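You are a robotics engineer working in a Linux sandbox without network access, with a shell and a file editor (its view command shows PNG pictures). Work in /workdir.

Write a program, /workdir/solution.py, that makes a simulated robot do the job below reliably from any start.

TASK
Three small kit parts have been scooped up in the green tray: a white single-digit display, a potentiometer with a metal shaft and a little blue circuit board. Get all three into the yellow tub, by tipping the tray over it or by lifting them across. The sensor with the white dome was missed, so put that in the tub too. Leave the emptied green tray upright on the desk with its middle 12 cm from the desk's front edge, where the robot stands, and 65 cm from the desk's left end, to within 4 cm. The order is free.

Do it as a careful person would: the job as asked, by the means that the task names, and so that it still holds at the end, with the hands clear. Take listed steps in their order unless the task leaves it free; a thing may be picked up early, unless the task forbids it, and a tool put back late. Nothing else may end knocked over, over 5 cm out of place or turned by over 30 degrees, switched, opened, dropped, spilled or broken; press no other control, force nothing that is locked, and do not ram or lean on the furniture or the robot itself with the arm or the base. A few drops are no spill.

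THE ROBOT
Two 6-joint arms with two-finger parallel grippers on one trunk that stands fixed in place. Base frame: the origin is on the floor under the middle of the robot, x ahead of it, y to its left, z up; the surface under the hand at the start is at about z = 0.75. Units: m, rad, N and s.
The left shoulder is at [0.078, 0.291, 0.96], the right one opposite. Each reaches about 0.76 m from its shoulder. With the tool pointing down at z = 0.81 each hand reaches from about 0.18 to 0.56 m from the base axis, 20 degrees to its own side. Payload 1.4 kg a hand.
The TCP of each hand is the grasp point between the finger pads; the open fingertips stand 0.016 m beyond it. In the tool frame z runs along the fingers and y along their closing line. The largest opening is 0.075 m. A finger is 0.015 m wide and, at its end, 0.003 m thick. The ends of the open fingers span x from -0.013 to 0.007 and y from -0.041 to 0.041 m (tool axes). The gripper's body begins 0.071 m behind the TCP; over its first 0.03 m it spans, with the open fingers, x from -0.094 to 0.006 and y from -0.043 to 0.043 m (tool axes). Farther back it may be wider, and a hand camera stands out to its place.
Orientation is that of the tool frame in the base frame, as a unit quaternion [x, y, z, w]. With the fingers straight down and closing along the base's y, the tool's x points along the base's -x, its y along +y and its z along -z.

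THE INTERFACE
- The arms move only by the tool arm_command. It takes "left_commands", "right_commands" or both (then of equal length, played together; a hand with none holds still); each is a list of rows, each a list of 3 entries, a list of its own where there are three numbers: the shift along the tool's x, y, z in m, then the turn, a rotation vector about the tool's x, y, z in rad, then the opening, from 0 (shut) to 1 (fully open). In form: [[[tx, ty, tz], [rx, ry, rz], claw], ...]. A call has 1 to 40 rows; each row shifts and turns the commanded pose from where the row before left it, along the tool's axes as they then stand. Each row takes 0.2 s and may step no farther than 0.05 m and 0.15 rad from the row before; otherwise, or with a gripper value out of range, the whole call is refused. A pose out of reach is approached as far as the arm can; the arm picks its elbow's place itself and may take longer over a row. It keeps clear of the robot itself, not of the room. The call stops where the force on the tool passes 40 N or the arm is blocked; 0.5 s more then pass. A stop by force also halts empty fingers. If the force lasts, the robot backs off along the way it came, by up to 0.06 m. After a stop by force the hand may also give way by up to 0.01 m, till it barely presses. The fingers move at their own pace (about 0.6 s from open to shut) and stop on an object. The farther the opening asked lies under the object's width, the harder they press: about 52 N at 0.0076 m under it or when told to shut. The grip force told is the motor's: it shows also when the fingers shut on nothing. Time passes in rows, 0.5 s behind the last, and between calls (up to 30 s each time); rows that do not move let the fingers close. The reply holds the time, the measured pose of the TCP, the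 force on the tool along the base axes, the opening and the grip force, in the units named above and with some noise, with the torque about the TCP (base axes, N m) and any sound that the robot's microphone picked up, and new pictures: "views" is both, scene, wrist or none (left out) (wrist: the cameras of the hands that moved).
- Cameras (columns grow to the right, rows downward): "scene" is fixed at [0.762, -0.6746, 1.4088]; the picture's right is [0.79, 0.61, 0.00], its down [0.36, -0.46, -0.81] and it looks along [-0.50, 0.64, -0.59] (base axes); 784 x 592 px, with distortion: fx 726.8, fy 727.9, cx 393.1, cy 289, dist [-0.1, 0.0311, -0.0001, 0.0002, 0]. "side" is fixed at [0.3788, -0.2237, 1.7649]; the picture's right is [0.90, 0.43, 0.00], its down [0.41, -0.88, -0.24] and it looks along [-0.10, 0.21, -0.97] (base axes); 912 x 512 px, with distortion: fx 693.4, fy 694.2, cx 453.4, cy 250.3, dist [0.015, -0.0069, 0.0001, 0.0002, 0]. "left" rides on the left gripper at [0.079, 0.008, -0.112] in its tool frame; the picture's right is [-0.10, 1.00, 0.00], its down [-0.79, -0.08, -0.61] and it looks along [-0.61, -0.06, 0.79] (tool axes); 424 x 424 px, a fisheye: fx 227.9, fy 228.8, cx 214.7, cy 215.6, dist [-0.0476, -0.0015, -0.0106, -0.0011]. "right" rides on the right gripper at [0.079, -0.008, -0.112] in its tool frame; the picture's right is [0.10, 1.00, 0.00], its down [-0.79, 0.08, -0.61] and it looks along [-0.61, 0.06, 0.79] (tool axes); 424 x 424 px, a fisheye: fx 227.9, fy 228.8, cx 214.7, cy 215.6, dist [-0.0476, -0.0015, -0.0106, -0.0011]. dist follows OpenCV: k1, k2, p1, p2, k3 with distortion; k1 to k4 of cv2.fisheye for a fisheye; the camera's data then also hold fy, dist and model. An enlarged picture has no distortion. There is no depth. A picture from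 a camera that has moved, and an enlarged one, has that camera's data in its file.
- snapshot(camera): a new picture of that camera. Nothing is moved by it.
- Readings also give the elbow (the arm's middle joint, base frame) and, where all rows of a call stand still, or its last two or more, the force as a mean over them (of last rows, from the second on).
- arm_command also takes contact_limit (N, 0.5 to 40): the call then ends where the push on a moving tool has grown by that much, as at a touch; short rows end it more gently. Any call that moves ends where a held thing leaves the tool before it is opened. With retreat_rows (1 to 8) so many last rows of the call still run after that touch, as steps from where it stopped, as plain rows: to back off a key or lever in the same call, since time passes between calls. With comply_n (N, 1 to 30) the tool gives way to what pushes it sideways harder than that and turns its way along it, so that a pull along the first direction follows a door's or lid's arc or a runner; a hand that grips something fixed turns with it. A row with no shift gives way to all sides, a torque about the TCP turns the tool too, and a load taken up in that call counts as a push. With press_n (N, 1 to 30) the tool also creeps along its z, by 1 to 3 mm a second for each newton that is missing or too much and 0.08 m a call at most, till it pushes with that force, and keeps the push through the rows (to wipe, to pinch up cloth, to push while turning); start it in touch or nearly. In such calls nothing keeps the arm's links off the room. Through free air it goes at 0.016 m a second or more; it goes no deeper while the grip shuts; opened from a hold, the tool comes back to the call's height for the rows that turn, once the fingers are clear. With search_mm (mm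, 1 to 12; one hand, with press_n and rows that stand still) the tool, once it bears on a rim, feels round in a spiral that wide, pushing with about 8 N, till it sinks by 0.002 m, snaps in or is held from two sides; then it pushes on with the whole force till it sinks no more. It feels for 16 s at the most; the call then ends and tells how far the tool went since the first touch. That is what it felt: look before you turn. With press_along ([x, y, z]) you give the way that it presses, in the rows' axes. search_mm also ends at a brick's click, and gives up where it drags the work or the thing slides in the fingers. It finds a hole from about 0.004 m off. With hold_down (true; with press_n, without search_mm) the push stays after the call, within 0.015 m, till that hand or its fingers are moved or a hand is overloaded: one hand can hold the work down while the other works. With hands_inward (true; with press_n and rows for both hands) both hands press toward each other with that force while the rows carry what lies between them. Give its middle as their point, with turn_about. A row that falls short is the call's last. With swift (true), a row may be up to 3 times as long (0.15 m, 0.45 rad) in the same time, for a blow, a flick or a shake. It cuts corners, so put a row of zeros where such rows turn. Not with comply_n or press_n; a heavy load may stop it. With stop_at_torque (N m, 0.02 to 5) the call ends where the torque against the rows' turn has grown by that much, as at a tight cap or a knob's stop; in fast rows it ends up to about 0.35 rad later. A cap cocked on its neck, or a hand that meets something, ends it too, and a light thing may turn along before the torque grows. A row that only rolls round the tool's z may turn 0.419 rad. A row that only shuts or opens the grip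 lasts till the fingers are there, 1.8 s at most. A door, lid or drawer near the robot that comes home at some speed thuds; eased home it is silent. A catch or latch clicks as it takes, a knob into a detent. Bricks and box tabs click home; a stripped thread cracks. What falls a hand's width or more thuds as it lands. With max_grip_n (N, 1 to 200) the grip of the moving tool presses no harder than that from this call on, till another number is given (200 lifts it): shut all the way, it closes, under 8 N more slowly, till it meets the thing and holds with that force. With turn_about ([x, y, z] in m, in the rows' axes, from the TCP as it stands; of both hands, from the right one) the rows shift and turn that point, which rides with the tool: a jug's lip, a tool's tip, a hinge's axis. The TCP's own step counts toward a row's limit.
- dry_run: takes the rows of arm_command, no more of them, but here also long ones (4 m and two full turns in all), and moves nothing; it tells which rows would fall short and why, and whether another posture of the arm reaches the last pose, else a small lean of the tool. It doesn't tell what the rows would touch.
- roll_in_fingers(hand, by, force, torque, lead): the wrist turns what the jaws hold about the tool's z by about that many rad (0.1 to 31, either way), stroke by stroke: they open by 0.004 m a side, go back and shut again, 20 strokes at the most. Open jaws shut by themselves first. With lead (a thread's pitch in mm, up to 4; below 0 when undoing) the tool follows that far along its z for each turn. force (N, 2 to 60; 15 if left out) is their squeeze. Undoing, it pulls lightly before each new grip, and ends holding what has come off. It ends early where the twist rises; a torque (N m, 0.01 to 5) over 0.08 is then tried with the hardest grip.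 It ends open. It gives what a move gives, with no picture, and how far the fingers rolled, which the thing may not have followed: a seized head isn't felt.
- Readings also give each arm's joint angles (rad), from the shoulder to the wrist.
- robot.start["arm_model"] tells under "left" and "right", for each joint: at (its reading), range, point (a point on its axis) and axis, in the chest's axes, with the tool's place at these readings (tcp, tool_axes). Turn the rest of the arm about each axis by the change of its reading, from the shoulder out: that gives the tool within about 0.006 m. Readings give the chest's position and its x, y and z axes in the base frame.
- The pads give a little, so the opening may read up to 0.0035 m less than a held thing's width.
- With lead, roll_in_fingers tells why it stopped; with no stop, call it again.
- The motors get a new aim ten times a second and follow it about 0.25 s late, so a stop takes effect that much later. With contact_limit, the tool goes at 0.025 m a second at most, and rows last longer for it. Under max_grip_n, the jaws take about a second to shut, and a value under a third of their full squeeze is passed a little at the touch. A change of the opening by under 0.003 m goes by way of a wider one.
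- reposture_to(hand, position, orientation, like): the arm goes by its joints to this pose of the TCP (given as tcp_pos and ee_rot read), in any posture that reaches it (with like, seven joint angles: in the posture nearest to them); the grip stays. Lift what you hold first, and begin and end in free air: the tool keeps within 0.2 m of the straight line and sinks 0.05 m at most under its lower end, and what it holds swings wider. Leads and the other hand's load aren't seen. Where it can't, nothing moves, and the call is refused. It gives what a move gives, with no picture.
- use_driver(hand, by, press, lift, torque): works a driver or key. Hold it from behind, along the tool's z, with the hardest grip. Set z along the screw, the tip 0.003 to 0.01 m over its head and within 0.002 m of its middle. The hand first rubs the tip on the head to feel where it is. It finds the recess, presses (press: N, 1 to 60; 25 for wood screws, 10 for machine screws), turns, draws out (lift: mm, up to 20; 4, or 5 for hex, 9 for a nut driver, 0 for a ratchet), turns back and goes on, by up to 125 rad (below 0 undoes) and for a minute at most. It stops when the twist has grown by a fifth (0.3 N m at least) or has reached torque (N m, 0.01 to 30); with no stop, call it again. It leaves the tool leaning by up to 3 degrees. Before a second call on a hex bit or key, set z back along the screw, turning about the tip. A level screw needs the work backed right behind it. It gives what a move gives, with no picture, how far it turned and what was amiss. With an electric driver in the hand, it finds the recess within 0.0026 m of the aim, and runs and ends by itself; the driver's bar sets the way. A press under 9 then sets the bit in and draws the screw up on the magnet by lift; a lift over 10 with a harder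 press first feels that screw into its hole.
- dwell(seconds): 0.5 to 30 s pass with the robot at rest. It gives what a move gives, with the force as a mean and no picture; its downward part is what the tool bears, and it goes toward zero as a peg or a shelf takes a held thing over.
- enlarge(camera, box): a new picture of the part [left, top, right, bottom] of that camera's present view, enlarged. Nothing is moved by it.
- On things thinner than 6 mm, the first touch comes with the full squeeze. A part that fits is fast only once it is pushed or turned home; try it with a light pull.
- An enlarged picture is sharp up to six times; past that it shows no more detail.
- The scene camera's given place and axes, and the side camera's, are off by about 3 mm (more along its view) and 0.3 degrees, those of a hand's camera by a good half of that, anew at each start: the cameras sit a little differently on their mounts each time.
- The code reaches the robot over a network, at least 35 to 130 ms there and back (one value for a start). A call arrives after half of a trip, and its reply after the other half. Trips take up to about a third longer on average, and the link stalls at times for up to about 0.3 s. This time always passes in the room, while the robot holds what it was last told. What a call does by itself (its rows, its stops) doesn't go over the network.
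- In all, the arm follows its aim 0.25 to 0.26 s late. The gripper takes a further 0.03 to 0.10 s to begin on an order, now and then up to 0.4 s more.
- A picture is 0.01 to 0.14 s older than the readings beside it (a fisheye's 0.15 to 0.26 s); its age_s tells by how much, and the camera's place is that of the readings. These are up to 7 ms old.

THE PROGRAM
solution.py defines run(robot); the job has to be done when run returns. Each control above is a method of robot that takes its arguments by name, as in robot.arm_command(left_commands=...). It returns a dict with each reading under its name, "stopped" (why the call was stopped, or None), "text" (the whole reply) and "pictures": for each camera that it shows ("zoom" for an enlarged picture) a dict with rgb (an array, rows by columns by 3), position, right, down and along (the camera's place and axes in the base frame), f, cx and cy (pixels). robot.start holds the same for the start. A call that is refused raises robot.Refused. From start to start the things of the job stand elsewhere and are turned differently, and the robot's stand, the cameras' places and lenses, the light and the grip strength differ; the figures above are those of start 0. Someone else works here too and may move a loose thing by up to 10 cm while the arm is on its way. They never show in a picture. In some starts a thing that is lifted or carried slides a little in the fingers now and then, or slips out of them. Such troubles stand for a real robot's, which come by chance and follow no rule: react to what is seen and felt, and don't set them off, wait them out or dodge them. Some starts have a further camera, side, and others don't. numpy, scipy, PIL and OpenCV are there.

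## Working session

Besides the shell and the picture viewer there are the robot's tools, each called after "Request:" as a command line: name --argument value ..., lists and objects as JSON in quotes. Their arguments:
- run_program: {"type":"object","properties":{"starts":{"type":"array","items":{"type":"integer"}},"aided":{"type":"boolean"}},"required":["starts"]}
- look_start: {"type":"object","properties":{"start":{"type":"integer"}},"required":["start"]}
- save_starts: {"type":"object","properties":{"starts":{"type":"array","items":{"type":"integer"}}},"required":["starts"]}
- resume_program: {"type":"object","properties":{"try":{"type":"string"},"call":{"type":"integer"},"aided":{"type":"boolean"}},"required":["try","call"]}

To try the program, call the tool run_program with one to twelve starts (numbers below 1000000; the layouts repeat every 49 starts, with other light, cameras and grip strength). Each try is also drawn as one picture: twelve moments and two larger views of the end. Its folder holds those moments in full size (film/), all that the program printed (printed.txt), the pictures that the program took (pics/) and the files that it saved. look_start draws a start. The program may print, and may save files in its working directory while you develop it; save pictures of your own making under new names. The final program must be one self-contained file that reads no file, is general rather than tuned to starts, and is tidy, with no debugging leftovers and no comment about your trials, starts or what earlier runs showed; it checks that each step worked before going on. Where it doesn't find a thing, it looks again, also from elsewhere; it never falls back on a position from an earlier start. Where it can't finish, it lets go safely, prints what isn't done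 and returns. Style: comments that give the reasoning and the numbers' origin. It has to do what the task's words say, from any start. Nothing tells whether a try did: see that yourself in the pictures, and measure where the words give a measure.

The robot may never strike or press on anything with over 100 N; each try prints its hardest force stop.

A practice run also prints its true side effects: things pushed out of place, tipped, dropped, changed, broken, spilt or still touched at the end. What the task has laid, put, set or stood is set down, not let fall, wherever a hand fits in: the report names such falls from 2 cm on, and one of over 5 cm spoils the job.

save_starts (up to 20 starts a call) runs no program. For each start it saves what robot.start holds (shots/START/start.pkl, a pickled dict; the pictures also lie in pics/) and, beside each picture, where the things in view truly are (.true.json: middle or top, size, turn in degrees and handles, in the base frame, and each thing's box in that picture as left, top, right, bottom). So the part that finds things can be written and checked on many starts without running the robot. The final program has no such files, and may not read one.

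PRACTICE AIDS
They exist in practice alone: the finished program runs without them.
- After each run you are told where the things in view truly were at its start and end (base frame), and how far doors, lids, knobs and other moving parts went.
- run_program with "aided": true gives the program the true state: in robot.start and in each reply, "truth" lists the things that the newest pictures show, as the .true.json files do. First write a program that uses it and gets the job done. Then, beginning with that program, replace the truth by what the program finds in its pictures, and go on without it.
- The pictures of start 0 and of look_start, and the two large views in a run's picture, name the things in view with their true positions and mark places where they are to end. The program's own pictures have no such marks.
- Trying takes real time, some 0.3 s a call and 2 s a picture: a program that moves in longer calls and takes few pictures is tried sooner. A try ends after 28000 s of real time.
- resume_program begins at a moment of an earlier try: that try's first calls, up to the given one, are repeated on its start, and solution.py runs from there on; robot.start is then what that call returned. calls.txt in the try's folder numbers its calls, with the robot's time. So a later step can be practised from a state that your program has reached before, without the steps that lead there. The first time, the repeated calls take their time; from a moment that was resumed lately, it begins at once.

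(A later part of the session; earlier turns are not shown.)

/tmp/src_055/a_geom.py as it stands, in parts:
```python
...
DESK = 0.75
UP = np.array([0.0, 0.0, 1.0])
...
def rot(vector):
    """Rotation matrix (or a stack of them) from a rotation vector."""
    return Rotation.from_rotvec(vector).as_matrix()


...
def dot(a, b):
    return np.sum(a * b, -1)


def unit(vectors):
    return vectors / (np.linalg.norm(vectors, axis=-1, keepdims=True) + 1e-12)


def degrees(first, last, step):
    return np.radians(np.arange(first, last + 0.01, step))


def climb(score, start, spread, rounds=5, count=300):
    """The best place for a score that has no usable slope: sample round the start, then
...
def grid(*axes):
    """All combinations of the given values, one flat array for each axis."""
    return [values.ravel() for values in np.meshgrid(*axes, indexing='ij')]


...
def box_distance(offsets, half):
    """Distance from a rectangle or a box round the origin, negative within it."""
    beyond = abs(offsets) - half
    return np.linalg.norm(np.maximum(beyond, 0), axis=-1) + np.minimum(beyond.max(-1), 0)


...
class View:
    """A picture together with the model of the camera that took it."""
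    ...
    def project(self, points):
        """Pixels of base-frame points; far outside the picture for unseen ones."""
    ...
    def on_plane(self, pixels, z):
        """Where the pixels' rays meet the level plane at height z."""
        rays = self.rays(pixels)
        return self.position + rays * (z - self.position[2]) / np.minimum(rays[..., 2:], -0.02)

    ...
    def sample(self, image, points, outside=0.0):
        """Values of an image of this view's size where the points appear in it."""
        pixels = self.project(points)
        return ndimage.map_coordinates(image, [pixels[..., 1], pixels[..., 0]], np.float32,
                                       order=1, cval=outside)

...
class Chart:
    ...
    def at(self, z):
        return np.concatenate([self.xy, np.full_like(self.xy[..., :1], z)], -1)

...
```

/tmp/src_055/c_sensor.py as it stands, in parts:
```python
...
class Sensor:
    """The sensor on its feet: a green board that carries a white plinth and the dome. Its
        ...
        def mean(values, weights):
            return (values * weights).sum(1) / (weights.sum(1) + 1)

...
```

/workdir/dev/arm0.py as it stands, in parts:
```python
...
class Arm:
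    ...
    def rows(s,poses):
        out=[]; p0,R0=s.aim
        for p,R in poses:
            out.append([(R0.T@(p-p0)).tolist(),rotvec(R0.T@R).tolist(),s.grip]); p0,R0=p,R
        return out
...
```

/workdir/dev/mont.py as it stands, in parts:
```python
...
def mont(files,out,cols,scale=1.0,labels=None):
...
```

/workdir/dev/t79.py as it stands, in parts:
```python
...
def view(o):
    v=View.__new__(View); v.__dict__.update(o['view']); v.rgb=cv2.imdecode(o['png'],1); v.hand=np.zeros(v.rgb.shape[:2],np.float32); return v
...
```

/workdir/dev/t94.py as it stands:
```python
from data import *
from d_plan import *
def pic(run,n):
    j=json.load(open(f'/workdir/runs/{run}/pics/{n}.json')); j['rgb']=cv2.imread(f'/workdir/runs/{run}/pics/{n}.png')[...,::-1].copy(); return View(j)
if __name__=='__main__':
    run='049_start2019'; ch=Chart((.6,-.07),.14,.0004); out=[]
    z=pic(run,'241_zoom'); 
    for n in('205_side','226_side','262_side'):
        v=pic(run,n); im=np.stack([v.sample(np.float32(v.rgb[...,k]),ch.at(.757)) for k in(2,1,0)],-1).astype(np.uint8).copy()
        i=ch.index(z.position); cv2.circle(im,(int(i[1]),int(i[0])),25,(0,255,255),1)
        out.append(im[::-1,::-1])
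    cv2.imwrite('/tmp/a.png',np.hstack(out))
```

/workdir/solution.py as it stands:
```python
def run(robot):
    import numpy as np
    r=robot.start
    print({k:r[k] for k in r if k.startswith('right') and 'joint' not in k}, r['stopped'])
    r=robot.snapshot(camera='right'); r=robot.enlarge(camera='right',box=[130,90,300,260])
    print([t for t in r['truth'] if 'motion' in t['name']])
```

View /tmp/a.png

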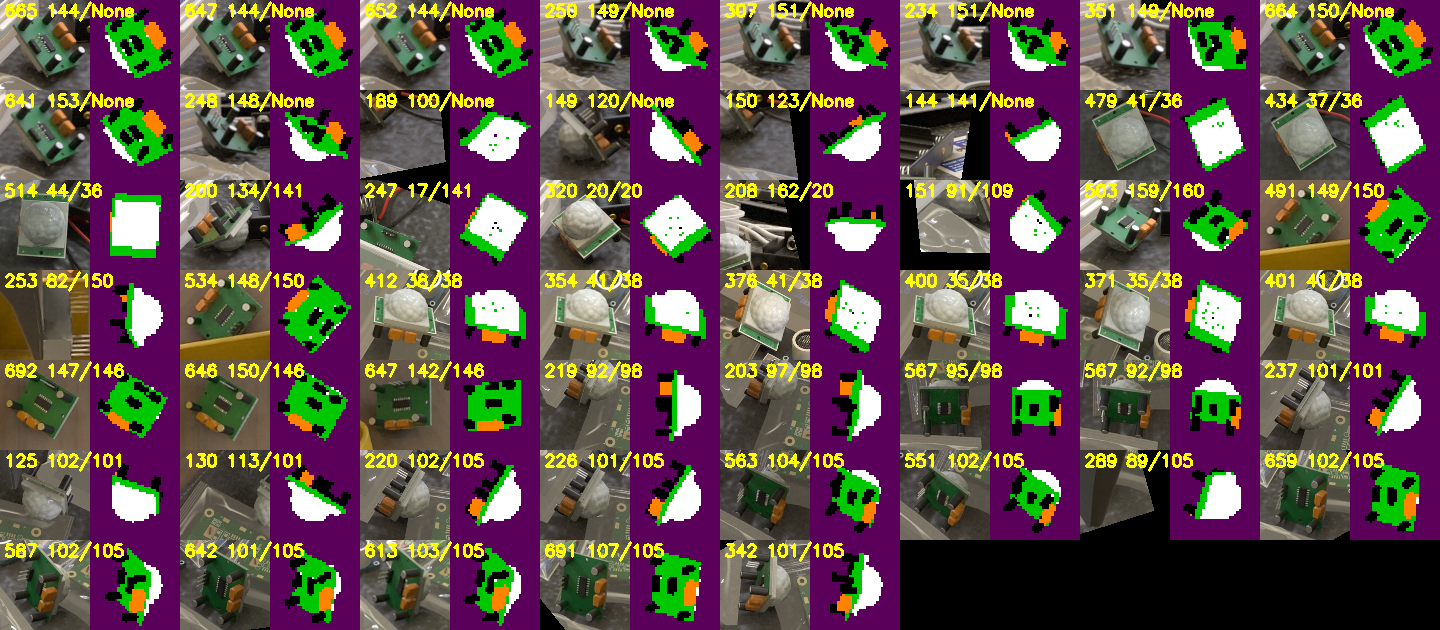

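```bash
cd /workdir; cat > src/c_tumbled.py <<'E'
from c_sensor import *


# ---------------------------------------------------------------- the sensor after a fall

def sensor_skin():
    """Points 1 mm apart on the sensor's surface, in its own axes, and their colours: 1 to 4
    are green, white, orange and black; 5 is the board's rim, which has no colour to rely on."""
    steps = np.arange(-0.0165, 0.017, 0.001)
    points = np.stack(grid(steps, steps, steps), -1)
    x, y, z = points.T

    def block(middle, *half):
        return box_distance(points - middle, np.array(half)) < 0

    board = block([0, 0, -0.001], *Sensor.BOARD, 0.001)
    top = (block(Sensor.PLINTH_TOP / 2 * UP, Sensor.PLINTH, Sensor.PLINTH, Sensor.PLINTH_TOP / 2)
           | (z > 0) & (np.linalg.norm(points - Sensor.DOME_MIDDLE * UP, axis=1) < Sensor.DOME - 0.0003))
    feet = (np.hypot(abs(x) - Sensor.STANCE[0], abs(y) - Sensor.STANCE[1]) < Sensor.FOOT) & (-Sensor.FEET < z) & (z < 0)
    chip_and_plug = block([0.001, 0, -0.003], 0.002, 0.005, 0.001) | block([0.01, 0, -0.003], 0.001, 0.004, 0.002)
    colours = np.select([board & (box_distance(points[:, :2], np.array(Sensor.BOARD)) > -0.001), board, top,
                         block([-0.011, 0, -0.005], 0.002, 0.006, 0.003), feet | chip_and_plug], [5, 1, 2, 3, 4])
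    solid = (colours > 0).reshape(3 * [len(steps)])
    skin = (solid & ~ndimage.binary_erosion(solid, np.ones((3, 3, 3)))).ravel()
    return points[skin], colours[skin]


def grain(image, blur, least):
    """The direction of edges as cosine and sine of twice their angle, so that it does not
    matter which side is darker. Slopes under `least` a pixel fade out."""
    across, down = (ndimage.gaussian_filter(np.float32(image), blur, order, truncate=2.5, axes=(-2, -1))
                    for order in ((0, 1), (1, 0)))
    size = across ** 2 + down ** 2 + least ** 2
    return [(across ** 2 - down ** 2) / size, 2 * across * down / size]


class Clues:
    """What an enlarged picture says for and against the sensor near a place, in any attitude.
    The sensor is drawn in small cells, and each cell's colour and edge is weighed."""

    CELL, HALF = 0.0014, 16
    SKIN, COLOURS = sensor_skin()

    def __init__(self, view, near):
        self.view, self.distance = view, np.linalg.norm(near - view.position)
        sight = unit(near - view.position)
        self.axes = view.axes @ rot(np.cross(view.axes[2], sight)).T
        steps = self.CELL * np.arange(-self.HALF, self.HALF + 1)
        self.cells = np.stack(grid(steps, steps), -1) @ self.axes[[1, 0]]
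        colours, cell = view.colours, self.CELL * view.focal[0] / self.distance

        def ramp(image, low, high):
            return np.clip((image - low) / (high - low), 0, 1)

        green = ramp(-colours.red, 0.15, 0.4) * (colours.light > 12)
        orange = ramp(colours.red, 0.4, 0.55) * ramp(-colours.blue, 0.25, 0.45) * (colours.light > 16)
        white = colours.grey * ramp(colours.light, 28, 45)
        black = ramp(-colours.light, -45, -25) * (1 - green) * (1 - orange)
        layers = []
        # About so much of each part shows in its colour. The weight is the logarithm of how
        # much likelier that is than in the 6 cm round about, so a grey bag counts for nothing.
        for shown, share in ((green, 0.7), (white, 0.8), (orange, 0.6), (black, 0.6)):
            usual = np.clip(ndimage.uniform_filter(shown, int(0.06 / self.CELL * cell)), 0.04, share)
            layers.append(shown * np.log(share / usual) + (1 - shown) * np.log((1 - share) / (1 - usual)))
        layers += [2 * layer for layer in grain(colours.shade, 0.35 * cell, 0.13 / cell)]
        self.layers = [ndimage.gaussian_filter(layer * (1 - view.hand), 0.3 * cell) for layer in layers]

    def around(self, middles):
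        """The weights of the cells round each of these places."""
        pixels = np.float32(self.view.project(middles[:, None] + self.cells))
        return np.hstack([cv2.remap(layer, pixels, None, cv2.INTER_LINEAR) for layer in self.layers])

    def drawn(self, turns):
        """The sensor in each of these attitudes, in the same layers as the weights."""
        points, side = self.SKIN @ np.swapaxes(self.axes @ turns, 1, 2), 2 * self.HALF + 1
        cells = np.rint(points[..., :2] / (1 + points[..., 2:] / self.distance) / self.CELL).astype(int) + self.HALF
        # Depth and colour go into one number, so that the least in a cell is the nearest point.
        images = np.full((len(turns), side, side), 8000)
        np.minimum.at(images, (np.arange(len(turns))[:, None], *np.clip(cells, 0, side - 1).T[::-1].swapaxes(1, 2)),
                      8 * np.int64(500 + 1e4 * points[..., 2]) + self.COLOURS)
        images %= 8
        layers = [images == colour for colour in (1, 2, 3, 4)]
        layers += grain(np.array([0, 1, 2, 2, -1, 1])[images], 0.7, 0.3)
        return np.stack(layers, 1, dtype=np.float32).reshape(len(turns), -1)

    def guess(self, near, radius):
        """The best of 3000 attitudes, some 10 degrees apart, within `radius` of a place."""
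        steps = np.arange(-radius, radius, 0.002)
        middles = near + np.stack(grid(steps, steps), -1) @ self.axes[:2]
        turns, weights = Rotation.random(3000, 0).as_matrix(), self.around(middles).T
        scores = np.vstack([self.drawn(some) @ weights for some in np.array_split(turns, 10)])
        turn, place = np.unravel_index(scores.argmax(), scores.shape)
        # Lying or standing, its middle is about as high; the picture gives only the direction.
        return Tumbled(self.view.on_plane(self.view.project(middles[place]), Sensor.STANDING + 0.004),
                       turns[turn], scores.max())


class Tumbled:
    """The sensor in any attitude; the fingers are to reach as far past it as when it stands."""

    PLAY = Sensor.PLAY

    def __init__(self, middle, axes, likeness):
        self.middle, self.core, self.axes, self.likeness = middle, middle, axes, likeness
        self.floor = max(middle[2] - Sensor.FEET, DESK)
        self.cloud = middle + Clues.SKIN[::7] @ axes.T

    def fitted(self, clues, reach):
        """The pose near this one that suits several pictures best; together they tell its height."""
        def score(rows):
            turns = rot(rows[:, :3]) @ self.axes
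            return np.mean([dot(one.drawn(turns), one.around(self.middle + rows[:, 3:])) for one in clues], 0)

        row, likeness = climb(score, np.zeros(6), np.diag([0.08] * 3 + [reach] * 3), 6, 150)
        return Tumbled(self.middle + row[3:], rot(row[:3]) @ self.axes, likeness)
E
cd dev; cat > t102.py <<'E'
from t94 import *
from c_tumbled import *
import time
def load():
    D=[]
    for n,d,c,t in pickle.load(open('/tmp/tumbled.pkl','rb')):
        v=View.__new__(View); v.__dict__.update(d); D.append((n,v,c,t))
    return D
PAL=np.array([(0,200,0),(255,255,255),(0,130,255),(-90,-90,-90)])
def show(k,r,size=90):
    v=k.view; F=k.axes; a=np.linspace(-16.5,16.5,size)*k.CELL; Q=r.middle+a[:,None,None]*F[1]+a[None,:,None]*F[0]
    A=np.stack([v.sample(np.float32(v.rgb[...,j]),Q) for j in(2,1,0)],-1); A=np.uint8(255*(A/255)**.7)
    d=k.drawn(r.axes[None]).reshape(6,33,33); im=np.uint8(np.clip(np.einsum('cij,ck->ijk',d[:4],PAL)+90*(d[:4].sum(0)<.5)[...,None]*[1,0,1],0,255))
    return np.hstack([A,cv2.resize(im,(size,size),interpolation=0)])
if __name__=='__main__':
    ims=[];lab=[]; rng=np.random.default_rng(0); print(len(Clues.SKIN))
    for n,v,c,t in load():
        t0=time.time(); p=c+rng.normal(0,.006,3)*[1,1,0]; k=Clues(v,p); g=k.guess(p,.035); t1=time.time(); r=g.fitted([k],.002); ims.append(show(k,r))
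        lab.append('%d>%d %d/%s'%(g.likeness,r.likeness,np.degrees(np.arccos(r.axes[2,2])),t and t.get('tilt')))
    print(t1-t0,time.time()-t1); mont(ims,'/tmp/a.png',8,1.0,lab)
E
python t102.py
```

```text
3076
1.1819932460784912 0.2587554454803467
```

View /tmp/a.png

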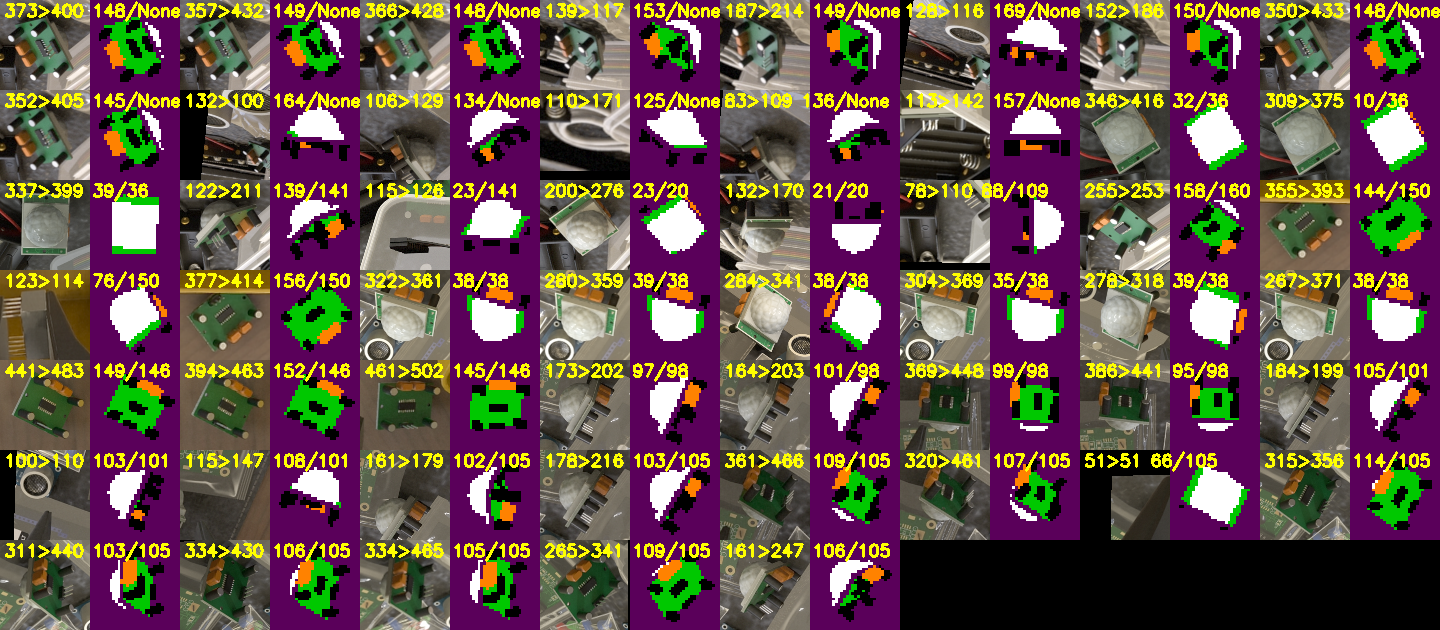

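```bash
cd /workdir; ls; ls src dev | head -150; cat dev/build.py; wc -l src/*; ls /tmp/src_055; diff -rq src /tmp/src_055
```

```text
dev
pics
runs
shots
solution.py
src
start0
dev:
__pycache__
arm0.py
build.py
c_bins_old.py
c_sensor_old.py
cal.pkl
cam.py
data.py
ed.py
f_job_old.py
goal.py
kin.py
lst.py
mont.py
mv.py
notes.txt
oracle.py
p1.py
p2.py
proto.py
res.py
sens.py
sh.py
spy.py
stub_pinch.py
t1.py
t10.py
t100.py
t101.py
t102.py
t11.py
t12.py
t13.py
t14.py
t15.py
t16.py
t17.py
t2.py
t20.py
t21.py
t22.py
t23.py
t24.py
t25.py
t26.py
t27.py
t28.py
t29.py
t3.py
t30.py
t31.py
t32.py
t33.py
t34.py
t35.py
t36.py
t4.py
t40.py
t41.py
t42.py
t43.py
t44.py
t45.py
t46.py
t47.py
t48.py
t5.py
t50.py
t51.py
t52.py
t53.py
t54.py
t55.py
t56.py
t57.py
t58.py
t59.py
t6.py
t60.py
t61.py
t62.py
t63.py
t64.py
t65.py
t66.py
t67.py
t68.py
t69.py
t7.py
t70.py
t71.py
t72.py
t73.py
t74.py
t75.py
t76.py
t77.py
t78.py
t79.py
t8.py
t80.py
t81.py
t82.py
t83.py
t84.py
t85.py
t86.py
t87.py
t88.py
t89.py
t9.py
t90.py
t91.py
t92.py
t93.py
t94.py
t95.py
t96.py
t97.py
t98.py
watch.py
zm.py

src:
__pycache__
a_geom.py
b_arm.py
c_bins.py
c_desk.py
c_sensor.py
c_tumbled.py
d_plan.py
f_job.py
head.txt
"""Joins src/*.py into one file: python build.py [out]"""
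import re,sys
parts=[open('/workdir/src/%s.py'%n).read() for n in('a_geom','b_arm','c_bins','c_desk','c_sensor','d_plan','f_job')]
head=open('/workdir/src/head.txt').read()
body=[re.sub(r'^from [a-f]_\w+ import \*\n','',p,flags=re.M).strip('\n') for p in parts]
open(sys.argv[1] if len(sys.argv)>1 else '/workdir/solution.py','w').write(head+'\n\n\n'.join(body)+'\n')
      0 src/__pycache__
    288 src/a_geom.py
    380 src/b_arm.py
    127 src/c_bins.py
    233 src/c_desk.py
    222 src/c_sensor.py
    115 src/c_tumbled.py
    304 src/d_plan.py
    664 src/f_job.py
     11 src/head.txt
   2344 total
__pycache__
a_geom.py
b_arm.py
c_bins.py
c_desk.py
c_sensor.py
d_plan.py
f_job.py
head.txt
Only in src: c_tumbled.pywc: src/__pycache__: Is a directory
```

```bash
cd /workdir; cat src/f_job.py
```

```text
from d_plan import *


# ---------------------------------------------------------------- knowing the room

# Where a search starts if nothing speaks for another place.
AHEAD = np.array([0.3, 0.0, DESK])


class Bench:
    """The two arms, and what their pictures and the fixed cameras have shown."""

    def __init__(self, robot):
        self.robot = robot
        self.arms = [Arm(robot, 'left'), Arm(robot, 'right')]
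        pictures = robot.start['pictures']
        # The camera that looks down most steeply comes first.
        self.cameras = sorted(set(pictures) - {'left', 'right'}, key=lambda name: pictures[name]['along'][2])
        self.fixed, self.bins, self.surveyed, self.ground = {}, {}, {}, Ground()
        self.unseen = False

    def clutter(self, around=None):
        cells = WORKSPACE.at(DESK)
        free = np.zeros(cells.shape[:2], bool)
        for known in self.bins.values():
            free |= known.outside(cells) < 0.008
        return self.ground.heaps(free, around)

    def obstacles(self, around=None):
        return [*self.clutter(around), *self.bins.values()]

    def park(self, arm):
        """Beside its own shoulder a hand is clear of the other arm and of the cameras."""
        bearing = arm.outward * np.radians(50)
        place = arm.chain.base * [1, 1, 0] + 0.25 * heading(bearing) + 0.96 * UP
        at, axes = arm.pose
        if arm.span(at) < 0.22 and at[2] > 0.85:
            # Folded so tightly, the hand would sweep its camera through the shoulder.
            arm.glide(at + 0.08 * heading(arm.bearing(at)) + 0.04 * UP, axes, speed=0.12)
        if np.linalg.norm(at - place) > 0.03:
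            travel(arm, self.obstacles(), place, tool_axes(bearing, np.radians(20)))

    def use(self, arm):
        """Give one arm the room, and learn its errors if they are not known yet."""
        for other in self.arms:
            if other is not arm:
                self.park(other)
        if arm.sightings:
            return arm
        self.survey()
        arm.fingers(arm.FULL_OPENING)
        arm.check_eye()
        views = []
        # A far bin, seen at a slant, could mislead; but the tray's larger rim tells more.
        awkward = {kind: plan_look(arm, self.obstacles(), known.middle, 0.09).cost + 3 * (kind is TUB)
                   for kind, known in self.bins.items()}
        for kind in sorted((TRAY, TUB), key=lambda kind: awkward.get(kind, np.inf)):
            # Either bin will do, should the other be too far from this arm.
            with suppress(Trouble):
                self.inspect(arm, kind)
                views.append(arm.look())
        # A bin that was moved a little meanwhile would have been put down to the arm's error.
        if not (self.survey() and arm.sightings):
            arm.error, arm.sightings = np.zeros(9), []
            raise Trouble(f'the {arm.side} hand could not take its bearings from tray and tub')
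        for view in views:
            self.ground.add(view)
        return arm

    def look_from_above(self, arm, point, distance=0.09):
        plan = plan_look(arm, self.obstacles(), point, distance)
        if plan.place is None:
            raise Trouble(f'the {arm.side} hand cannot get over what it is to look at')
        if arm.opening:
            arm.opening = plan.opening
        travel(arm, self.obstacles(), plan.place, plan.axes)

    def enlarge(self, name, point, radius):
        return take_picture(self.robot, name, self.fixed[name].box_around(point, radius))

    def sweep(self, arm, near):
        """Whole pictures from a hand, over those six places within its reach that are
        nearest to a point. Each picture shows 0.2 m round its place, so they overlap."""
        x, y, z = grid([0.28, 0.44, 0.6], [-0.12, 0.06, 0.25, 0.45], [DESK])
        places = np.c_[x, arm.outward * y, z]
        for place in places[np.argsort(np.linalg.norm(places - near, axis=1))[:6]]:
            self.look_from_above(arm, place, 0.2)
            yield arm.look()

    def vantages(self, near):
        """Whole pictures from ever more places, each with its camera's name and the means
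        to enlarge it."""
        self.survey()
        for name, view in self.fixed.items():
            yield name, view, partial(self.enlarge, name)
        for arm in sorted(self.arms, key=lambda arm: arm.span(near)):
            for view in self.sweep(self.use(arm), near):
                yield arm.side, view, arm.look

    def survey(self):
        """With the arms out of the way, find tray and tub from the fixed cameras. Tells
        whether they stand as they did the last time."""
        for arm in self.arms:
            self.park(arm)
        self.fixed = {name: take_picture(self.robot, name) for name in self.cameras}
        last, self.surveyed = self.surveyed, {}
        for kind in (TRAY, TUB):
            best = 0.3
            for name, view in self.fixed.items():
                guess = find_bin(view, kind)
                if guess:
                    zoom = self.enlarge(name, guess.middle, kind.length / 2 + 0.04)
                    turn, shift, share = fit_rim(zoom, guess, level=True)
                    if share > best:
                        best, self.surveyed[kind] = share, Bin(kind, guess.middle + shift, guess.yaw + turn[2])
                if best > 0.7:
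                    break
        self.bins.update(self.surveyed)
        return all(np.linalg.norm(found.middle - last.get(kind, found).middle) < 0.008
                   for kind, found in self.surveyed.items())

    def search(self, arm, kind):
        """Find a bin that is not where it was, or that the fixed cameras did not show."""
        def views():
            yield arm.look()
            yield from (take_picture(self.robot, name) for name in self.cameras)
            yield from self.sweep(arm, self.bins[kind].middle if kind in self.bins else AHEAD)

        found = next(filter(None, (find_bin(view, kind) for view in views())), None)
        if not found:
            raise Trouble(f'the {kind.name} is out of sight')
        self.bins[kind] = found

    def inspect(self, arm, kind):
        """Look closely at a bin. Gives the picture, in which the bin shows at its known place."""
        for attempt in range(4):
            if attempt or kind not in self.bins:
                self.search(arm, kind)
            self.look_from_above(arm, self.bins[kind].middle)
            view = arm.look(self.bins[kind].middle, kind.length / 2 + 0.04)
            guess = find_bin(view, kind)
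            if not guess:
                continue
            turned, shift, share = fit_rim(view, guess, level=False)
            # It takes most of the rim to tell a tilt of the hand from a shift of the bin.
            if share > (0.7 if arm.sightings else 0.5):
                self.calibrate(arm, view, kind, guess.middle + shift, rot(turned) @ guess.axes)
                return view
            if arm.sightings and (found := refined(view, guess, 0.3)):
                self.bins[kind] = found
                return view
        raise Trouble(f'the {kind.name} was not seen from close by')

    def calibrate(self, arm, view, kind, middle, axes):
        """Learn both the arm's error and a bin's place from how its rim seems to lie."""
        known, yaw = self.bins[kind], np.arctan2(axes[1, 0], axes[0, 0])
        twist = wrap(known.yaw - yaw, kind.period)
        # A difference within the arm's likely error is put down to the arm, a larger one
        # to the bin having been moved. Its height and its level rim hold either way.
        slack = 1.0 if arm.sightings else 3.0
        unmoved = (not known.rough and np.linalg.norm(middle - known.middle) < 0.014 * slack
                   and abs(twist) < np.radians(4) * slack)
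        true = Bin(kind, known.middle, yaw + twist) if unmoved else Bin(kind, middle, yaw)
        place, tool = arm.pose
        righting = true.axes @ axes.T
        doubt = np.array([0.008, 0.008, 0.02, 0.004, 0.004, 0.001])
        if not unmoved:
            doubt[2:5] = 1.0
        arm.learn(righting, true.middle + righting @ (place - middle) - place, doubt)
        change = arm.pose[1] @ tool.T
        long_side = change @ axes[:, 0]
        found = Bin(kind, arm.pose[0] + change @ (middle - place), np.arctan2(long_side[1], long_side[0]))
        view.move(found.axes @ axes.T, found.middle - middle, middle)
        self.bins[kind] = found

    def glance(self, arm, kind):
        """A bin as it shows from where the hand is, or None."""
        known = self.bins[kind]
        view = arm.look(known.middle, kind.length / 2 + 0.04)
        # Fingers and beam hide much of the rim, so a fifth has to do at the known place.
        return refined(view, known, 0.2) or refined(view, find_bin(view, kind), 0.4)

    def confirm(self, arm, kind, plan):
        """Check that a bin has not been moved while the hand came. Gives the plan, moved
        along by what small difference there is, or None if the bin needs a new look."""
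        known, found = self.bins[kind], self.glance(arm, kind)
        # If that new look has just been had, the rim cannot be seen from here at all.
        hidden, self.unseen = self.unseen, not found
        if not found:
            return plan if hidden else None
        self.bins[kind] = found
        twist = wrap(found.yaw - known.yaw, kind.period)
        if np.linalg.norm(found.middle - known.middle) + kind.length / 2 * abs(twist) > 0.012:
            return None
        turn = rot(twist * UP)
        return plan._replace(place=found.middle + turn @ (plan.place - known.middle), axes=turn @ plan.axes)

    def lookout(self, arm, front, expected):
        """Go between the tray and where the desk's end is expected. Gives the means to take
        pictures there, or None. Their camera is turned until the tray shows in its known
        place, so the hand's own tilt drops out."""
        tray = self.bins[TRAY]
        plan = plan_lookout(arm, front, np.array([tray.middle, front.at(0.08, expected)]))
        arm.opening = plan.opening
        travel(arm, self.obstacles(), plan.place, plan.axes)
        eye = arm.look()
        seen = find_bin(eye, TRAY)
        if not seen:
            return None
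        turn = np.cross(*unit(np.array([seen.middle, tray.middle]) - eye.position))

        def look(*around):
            view = arm.look(*around)
            view.move(rot(turn), np.zeros(3), view.position)
            return view

        return look if np.linalg.norm(turn) < np.radians(3) else None


# ---------------------------------------------------------------- the job

FROM_FRONT, FROM_LEFT, PARTS = 0.12, 0.65, 3
# Seen at a slant from the hand, the desk's end shows about this much nearer than it is.
HIDDEN_END = 0.010
# Shut jaws that read less than this hold none of the small things.
EMPTY = 0.003
# What a hand has taken, 'part' or 'sensor', its points in tool axes and the grasp that took it.
Load = namedtuple('Load', 'arm points grasp what')


def apart(places, others):
    return [place for place in places if all(np.linalg.norm(place - other) > 0.02 for other in others)]


class Job(Bench):
    def __init__(self, robot):
        super().__init__(robot)
        self.goal = self.sensor = self.parts = self.carrier = None
        self.load = self.let_go = None
        # By 'part' and 'sensor': how many are in the tub, and where one may have gone astray.
        self.done, self.lost_at = Counter(), {}
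        self.filled, self.spots, self.shun = 0.0, [], []
        self.not_sensor, self.not_stray = [], []
        self.before = {}
        self.shaken, self.checked, self.tries = False, False, Counter()

    def begin(self):
        self.survey()
        for view in self.fixed.values():
            self.ground.add(view)
            self.ground.add_box(view)
        self.before = {name: Ground.lay_out(view, self.bins.values()) for name, view in self.fixed.items()}

    # The tray

    def find_goal(self):
        """Measure the tray's goal from the desk's edges; two pictures must agree on the end."""
        arm = self.use(self.arms[0])

        def front_in(views):
            # Chance lines, such as the side of a thing on the desk, are under 0.25 m long.
            edges = [find_front(view, self.bins[TRAY]) for view in views]
            return max((edge for edge in edges if edge.length > 0.3),
                       key=lambda edge: edge.length, default=None)

        front, goals = front_in(self.fixed.values()), []
        for expected in FROM_LEFT + np.array([0.05, -0.1, 0.2, -0.25, 0.0]):
            square_on = Edge(0.0, np.r_[self.bins[TRAY].middle[:2] - [0.2, 0], DESK], 0.0)
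            look = self.lookout(arm, front or square_on, expected)
            view = look and look()
            front = front or (view and front_in([view]))
            end = view and front and find_end(view, front, 0.15, 1.2, 0.018)
            if not end:
                self.inspect(arm, TRAY)
                continue
            # Only an enlarged picture tells the end from the skirting, 2 cm beyond it in the view.
            end = find_end(look(front.at(0.1, end), 0.13), front, end - 0.06, end + 0.06, 0.009) or end
            goal = front.at(FROM_FRONT, end + HIDDEN_END - FROM_LEFT)
            for other in goals:
                if np.linalg.norm(goal - other) < 0.025:
                    if not self.survey():
                        raise Trouble('a bin was moved while the desk was measured from it')
                    self.goal = (goal + other) / 2
                    return
            goals.append(goal)
        raise Trouble("the desk's edges were not seen")

    def tray_off(self):
        return np.linalg.norm((self.bins[TRAY].middle - self.goal)[:2])

    def hover(self, arm, plan, obstacles):
        """Wait over the start of the run-in. From there on shoulder and elbow each keep
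        turning one way, which makes their friction foreseeable."""
        arm.opening = plan.opening
        travel(arm, obstacles, plan.place - RUN_IN * plan.axes[:, 2] + HOVER * UP, plan.axes)

    def approach(self, arm, plan, start=None):
        """Come in two stages, so that the hand is in line before it is among things; unless
        told otherwise it runs in along its fingers. Tells how far short it stayed."""
        start = plan.place - RUN_IN * plan.axes[:, 2] if start is None else start
        for _ in range(3):
            arm.glide(start, plan.axes)
            arm.anchor()
            off = arm.settle(start, plan.axes)
            arm.anchor()
            if off < 0.005:
                break
            arm.rise(start[2] + HOVER)
        else:
            raise Trouble(f'the {arm.side} hand did not come into line')
        arm.glide(plan.place, plan.axes, speed=0.03)
        # More than friction explains, and it has met something: then it must not push on.
        short = np.linalg.norm(arm.pose[0] - plan.place)
        if short > 0.003 + 0.014 * arm.span(plan.place):
            return short
< truncated lines 316-368 >
...art(chart, disc, DESK + WALL, np.float32(disc)))

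    def take_from_tray(self, what='part'):
        self.carrier = self.carrier or self.arm_for(self.bins[TRAY].middle)
        arm = self.use(self.carrier)
        self.parts = parts_in_tray(self.inspect(arm, TRAY), self.bins[TRAY])
        if not self.parts:
            return
        obstacles = self.obstacles()
        options = []
        for part in self.parts:
            around = [Hollow(self.bins[TRAY]), *(other for other in self.parts if other is not part)]
            options.append((plan_grasp(arm, obstacles + around, part, self.shun), part))
        plan, part = min(options, key=lambda option: option[0].cost)
        if plan.place is None:
            self.carrier = None
            raise Trouble('the parts are out of reach')
        self.hover(arm, plan, obstacles)
        if checked := self.confirm(arm, TRAY, plan):
            self.pick(arm, checked, (part.cloud - plan.place) @ plan.axes, what)

    def locate_sensor(self):
        """Enlarge the likeliest places of each whole picture until one is the sensor. In
        full view it scores 0.6 to 0.85; other things score up to 0.5."""
        # What the fixed cameras miss is most likely hidden by the box.
        near = self.ground.behind_box(self.fixed[self.cameras[0]].position)
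        for _, view, enlarge in self.vantages(AHEAD if near is None else near):
            for place in apart(sensor_candidates(view, 5), self.not_sensor):
                zoom = enlarge(place, 0.04)
                sensor = fit_sensor(zoom, place, 0.012)
                if sensor.likeness > 0.55:
                    sensor.middle = zoom.on_plane(zoom.project(sensor.middle), Sensor.STANDING)
                    return sensor
        self.not_sensor.clear()
        raise Trouble('the sensor was not found')

    def sight_sensor(self, arm):
        """Measure the sensor from the hand. Its height is known, which sets the arm's."""
        known = self.sensor
        view = arm.look(known.middle, 0.04)
        # From under 25 degrees above it, a free search would mistake its distance and turn.
        grazing = unit(view.position - known.middle)[2] < np.sin(np.radians(25))
        found = fit_sensor(view, known.middle, 0.022, known.yaw if grazing else None)
        sharp = found.likeness > (0.35 if grazing else 0.47) and found.sharpened(view)
        # Without sharp edges the distance is a guess, which holds only if nothing has moved.
        if not (sharp or found.likeness > 0.47 and np.linalg.norm(found.middle - known.middle) < 0.012):
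            self.sensor = None
            self.not_sensor += [] if grazing else [known.middle]
            raise Trouble('the sensor is not where it seemed to be')
        found = sharp or found
        found.orient(view, known.yaw)
        shift = np.r_[known.middle[:2], Sensor.STANDING] - found.middle
        slack = 0.004 if np.linalg.norm(shift) < 0.02 else 1.0
        place, axes = arm.pose
        arm.learn(np.eye(3), shift, np.array([1, 1, 1, slack, slack, 0.001]))
        turn = arm.pose[1] @ axes.T
        found.middle, found.yaw = arm.pose[0] + turn @ (found.middle - place), found.yaw + rotvec(turn)[2]
        self.sensor = found
        return found

    def take_in_sight(self, arm, sight, what):
        """Take a thing outside the tray. The arm's error changes with its posture, so
        `sight` measures the thing anew until the hand hovers where it is to grasp."""
        plan = NO_PLAN
        for _ in range(5):
            thing = sight()
            last, obstacles = plan, self.obstacles(thing)
            plan = plan_grasp(arm, obstacles, thing, self.shun, last.axes)
            if plan.place is None:
                raise Trouble('a thing lies out of reach')
            if (last.place is not None and np.linalg.norm(plan.place - last.place) < 0.012
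                    and np.linalg.norm(plan.axes - last.axes) < 0.16):
                break
            self.hover(arm, plan, obstacles)
        self.pick(arm, plan, (thing.cloud - plan.place) @ plan.axes, what, thing is self.sensor)

    def take_sensor(self):
        self.sensor = self.sensor or self.locate_sensor()
        arm = self.use(self.best_arm(self.sensor))
        self.look_from_above(arm, self.sensor.middle)
        self.take_in_sight(arm, partial(self.sight_sensor, arm), 'sensor')

    def centre_on_sensor(self, arm, plan):
        """A last look, with the sensor between the open fingers, takes out the millimetre or
        two by which the arm's error has changed on the way. A poor pinch would squeeze it away."""
        seen = self.sensor.tracked(arm.look(self.sensor.middle, 0.04))
        if seen:
            shift, twist = seen.middle - self.sensor.middle, wrap(seen.yaw - self.sensor.yaw, np.pi)
            if np.linalg.norm(shift) > 0.006 or abs(twist) > np.radians(8):
                raise Trouble('the sensor has been pushed')
            arm.settle(plan.place + shift, plan.axes, within=0.001)

    def sight_stray(self, arm, place):
        """The small thing that lies at a place, on the wood or on the mat."""
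        view, chart = arm.look(place, 0.06), Chart(place, 0.05, 0.001)
        region = np.linalg.norm(chart.xy - place[:2], axis=-1) < 0.05
        floor = DESK + 0.002 * (WORKSPACE.read(np.float32(self.ground.bare), place[None])[0] < 0.5)
        for known in self.bins.values():
            region &= known.silhouette(view, chart, floor + 0.006) == 0
        near = [part for part in find_parts(view, chart, floor, region)
                if 1.2e-4 < part.area < 12e-4 and np.linalg.norm(part.middle - place) < 0.025]
        if not near:
            self.not_stray.append(place)
            raise Trouble('what looked like a dropped thing is none')
        return min(near, key=lambda part: np.linalg.norm(part.middle - place))

    def take_stray(self, what):
        """Look for a thing that was lost, nearest first to where that happened."""
        lost_at = self.lost_at.get(what, self.bins[TRAY].middle)
        for name, view, _ in islice(self.vantages(lost_at), len(self.cameras) + 3):
            places = apart(self.ground.newcomers(view, self.bins.values(), self.before.get(name)), self.not_stray)
            place = min(places, key=lambda place: np.linalg.norm(place - lost_at), default=None)
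            # A thing tumbles a few centimetres, and a person may have moved it by ten.
            if places and np.linalg.norm((place - lost_at)[:2]) < 0.15:
                break
        else:
            self.lost_at.pop(what, None)
            # What slipped out over the tub and lies nowhere round it has fallen in.
            if self.bins[TUB].outside(lost_at) > 0.03:
                raise Trouble(f'the lost {what} is out of sight')
            self.done[what] += 1
            return
        arm = self.use(self.arm_for(place))
        self.look_from_above(arm, place)
        if what == 'sensor':
            upright = fit_sensor(arm.look(place, 0.04), place, 0.022)
            if upright.likeness > 0.52:
                self.sensor = upright
                return
        self.take_in_sight(arm, partial(self.sight_stray, arm, place), what)

    def fetch_part(self):
        self.take_stray('part')

    def fetch_sensor(self):
        self.take_from_tray('sensor')
        if not self.parts:
            self.take_stray('sensor')
        self.parts = []

    def pick(self, arm, plan, points, what, on_its_feet=False):
        """Pinch and lift a thing whose points are given in tool axes."""
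        arm.opening = plan.opening
        self.shun.append(plan.axes[:, 1])
        if what == 'sensor':
            self.lost_at[what] = plan.place
        # Far out, the sensor can be reached only with a sloping closing line. That holds it by
        # edges, from which it may slip, so it is not carried high and far like that.
        sloping = on_its_feet and abs(plan.axes[2, 1]) > np.sin(np.radians(10))
        nearer = plan_nearer(arm, self.obstacles(), plan, self.sensor.middle) if sloping else NO_PLAN
        # A poor pinch can push the sensor out of reach; in the tray it costs only a try.
        if self.approach(arm, plan) > (0.004 if what == 'sensor' else 0.007):
            raise Trouble('the fingers met something on their way in')
        if on_its_feet:
            self.centre_on_sensor(arm, plan)
        if arm.fingers(0.0, max_grip_n=20) < EMPTY:
            raise Trouble('the fingers caught nothing')
        self.load = Load(arm, points[::len(points) // 80 + 1], plan, what)
        self.tries[self.deliver] = 0
        # Drawing back a little first takes the thing out from under any rim beside it.
        arm.glide(plan.place + 0.01 * (UP - plan.axes[:, 2]), plan.axes)
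        if nearer.place is not None:
            self.stand_nearer(nearer)
        else:
            arm.rise(plan.place[2] + CARRY)
            self.hold_on()
        self.shun.clear()

    def stand_nearer(self, plan):
        """Keeping the sensor low and upright, stand it where it can be taken anew."""
        (arm, points, grasp, _), sensor = self.load, self.sensor
        arm.rise(grasp.place[2] + HOVER)
        travel(arm, self.obstacles(), plan.place + HOVER * UP, plan.axes, points, speed=0.12)
        arm.glide(plan.place, plan.axes, speed=0.03)
        self.hold_on()
        arm.fingers(plan.opening)
        self.load, turn = None, plan.axes @ grasp.axes.T
        sensor.middle = plan.place + turn @ (sensor.middle - grasp.place)
        sensor.yaw += rotvec(turn)[2]
        self.lost_at['sensor'] = sensor.middle
        arm.rise(plan.place[2] + CARRY)

    # Into the tub

    def hold_on(self):
        if self.load.arm.width < EMPTY:
            raise Trouble('the thing has slipped out')

    def deliver(self):
        """Set the load down on the tub's floor, or on what lies there."""
        arm, points = self.load.arm, self.load.points
        for attempt in range(4):
            self.hold_on()
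            if attempt:
                self.inspect(arm, TUB)
            plan = plan_release(arm, self.obstacles(), self.bins[TUB], points, arm.width + 0.009,
                                self.spots, self.shun)
            if plan.place is None:
                raise Trouble('the tub is out of reach')
            travel(arm, self.obstacles(), plan.place + CARRY * UP, plan.axes, points, speed=0.12)
            if plan := self.confirm(arm, TUB, plan):
                break
        else:
            raise Trouble('the tub does not stay in one place')
        self.hold_on()
        self.shun.append(plan.axes[:, 1])
        # Things in the tub are up to 25 mm high; what stops the load sooner is the rim.
        if self.approach(arm, plan, plan.place + TUB.height * UP) > 0.025:
            raise Trouble("the load met the tub's rim")
        self.hold_on()
        arm.fingers(plan.opening)
        self.spots.append(np.r_[(plan.place + plan.axes @ points.mean(0))[:2], self.bins[TUB].middle[2]])
        self.load, self.let_go = None, (self.load, arm.pose[0])
        self.shun.clear()
        arm.rise(plan.place[2] + CARRY)

    def count(self):
        """A thing is in the tub if it left the fingers between its walls, or if it slipped out
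        over it and more of the floor is covered now; a thing covers up to 7 cm^2."""
        (arm, _, _, what), place = self.let_go
        filled, tub = filling(self.inspect(self.use(arm), TUB), self.bins[TUB]), self.bins[TUB]
        if tub.outside(place) < -0.008 and (place[2] < tub.middle[2] + 0.005 or filled > self.filled + 3e-4):
            self.done[what] += 1
        else:
            self.lost_at[what] = place
        self.filled, self.let_go = filled, None

    # Keeping order

    def recover(self):
        """After a trouble: keep what is still held, get the hands clear, and look afresh."""
        if self.load and self.load.arm.fingers(0.0) < EMPTY:
            self.load, self.let_go = None, (self.load, self.load.arm.pose[0])
        for arm in self.arms:
            if not (self.load and self.load.arm is arm):
                arm.opening = max(arm.opening, arm.width + 0.008, 0.02)
                if arm.pose[0][2] < DESK + CARRY:
                    arm.fingers(arm.opening)
            arm.rise(DESK + CARRY + 0.015)
        if not self.load:
            self.survey()
        self.shaken = False

    def put_back(self):
        """A load that cannot be delivered is set down, if possible where it was taken."""
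        arm, points, grasp, _ = self.load
        with suppress(Trouble):
            travel(arm, self.obstacles(), grasp.place + CARRY * UP, grasp.axes, points, speed=0.12)
        place, axes = arm.pose
        with suppress(Trouble):
            arm.glide(np.r_[place[:2], grasp.place[2] + 0.002], axes, speed=0.04)
        arm.fingers(arm.width + 0.009)
        self.load, self.shaken = None, True
        self.carrier = next(other for other in self.arms if other is not arm)

    def next_step(self):
        """The first step that is needed and has not used up its tries."""
        sensor_astray = not self.done['sensor'] and 'sensor' in self.lost_at and not self.sensor
        found_bins = len(self.bins) == 2
        steps = [(self.recover, self.shaken, 50),
                 (self.deliver, self.load, 3),
                 (self.put_back, self.load, 30),
                 (self.count, self.let_go, 16),
                 (self.begin, not self.before, 3),
                 (self.find_goal, self.goal is None, 5),
                 (self.shift_tray, found_bins and self.goal is not None and self.tray_off() > 0.02, 8),
                 (self.take_from_tray, found_bins and self.parts != [], 14),
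                 (self.fetch_part, self.parts == [] and self.done['part'] < PARTS, 4),
                 (self.fetch_sensor, sensor_astray, 6),
                 (self.take_sensor, found_bins and not self.done['sensor'], 6),
                 (self.survey, not self.checked, 4)]
        return next((step for step, needed, limit in steps if needed and self.tries[step] < limit), None)

    def work(self):
        while step := self.next_step():
            self.tries[step] += 1
            self.checked = step == self.survey
            try:
                step()
            except (Trouble, self.robot.Refused) as trouble:
                print(f'Trouble in {step.__name__}: {trouble}')
                self.shaken = True

    def undone(self):
        placed = self.goal is not None and self.tray_off() < 0.035
        return [text for text, done in (
            (f"only {self.done['part']} of {PARTS} parts were seen to reach the tub", self.done['part'] >= PARTS),
            ('the tray is not known to be empty', self.parts == []),
            ('the sensor was not seen to reach the tub', self.done['sensor']),
            ('the tray is not at its place', placed)) if not done]


def run(robot):
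    job = Job(robot)
    job.work()
    undone = job.undone()
    print('Not done: ' + '; '.join(undone) if undone else 'Done.')
```

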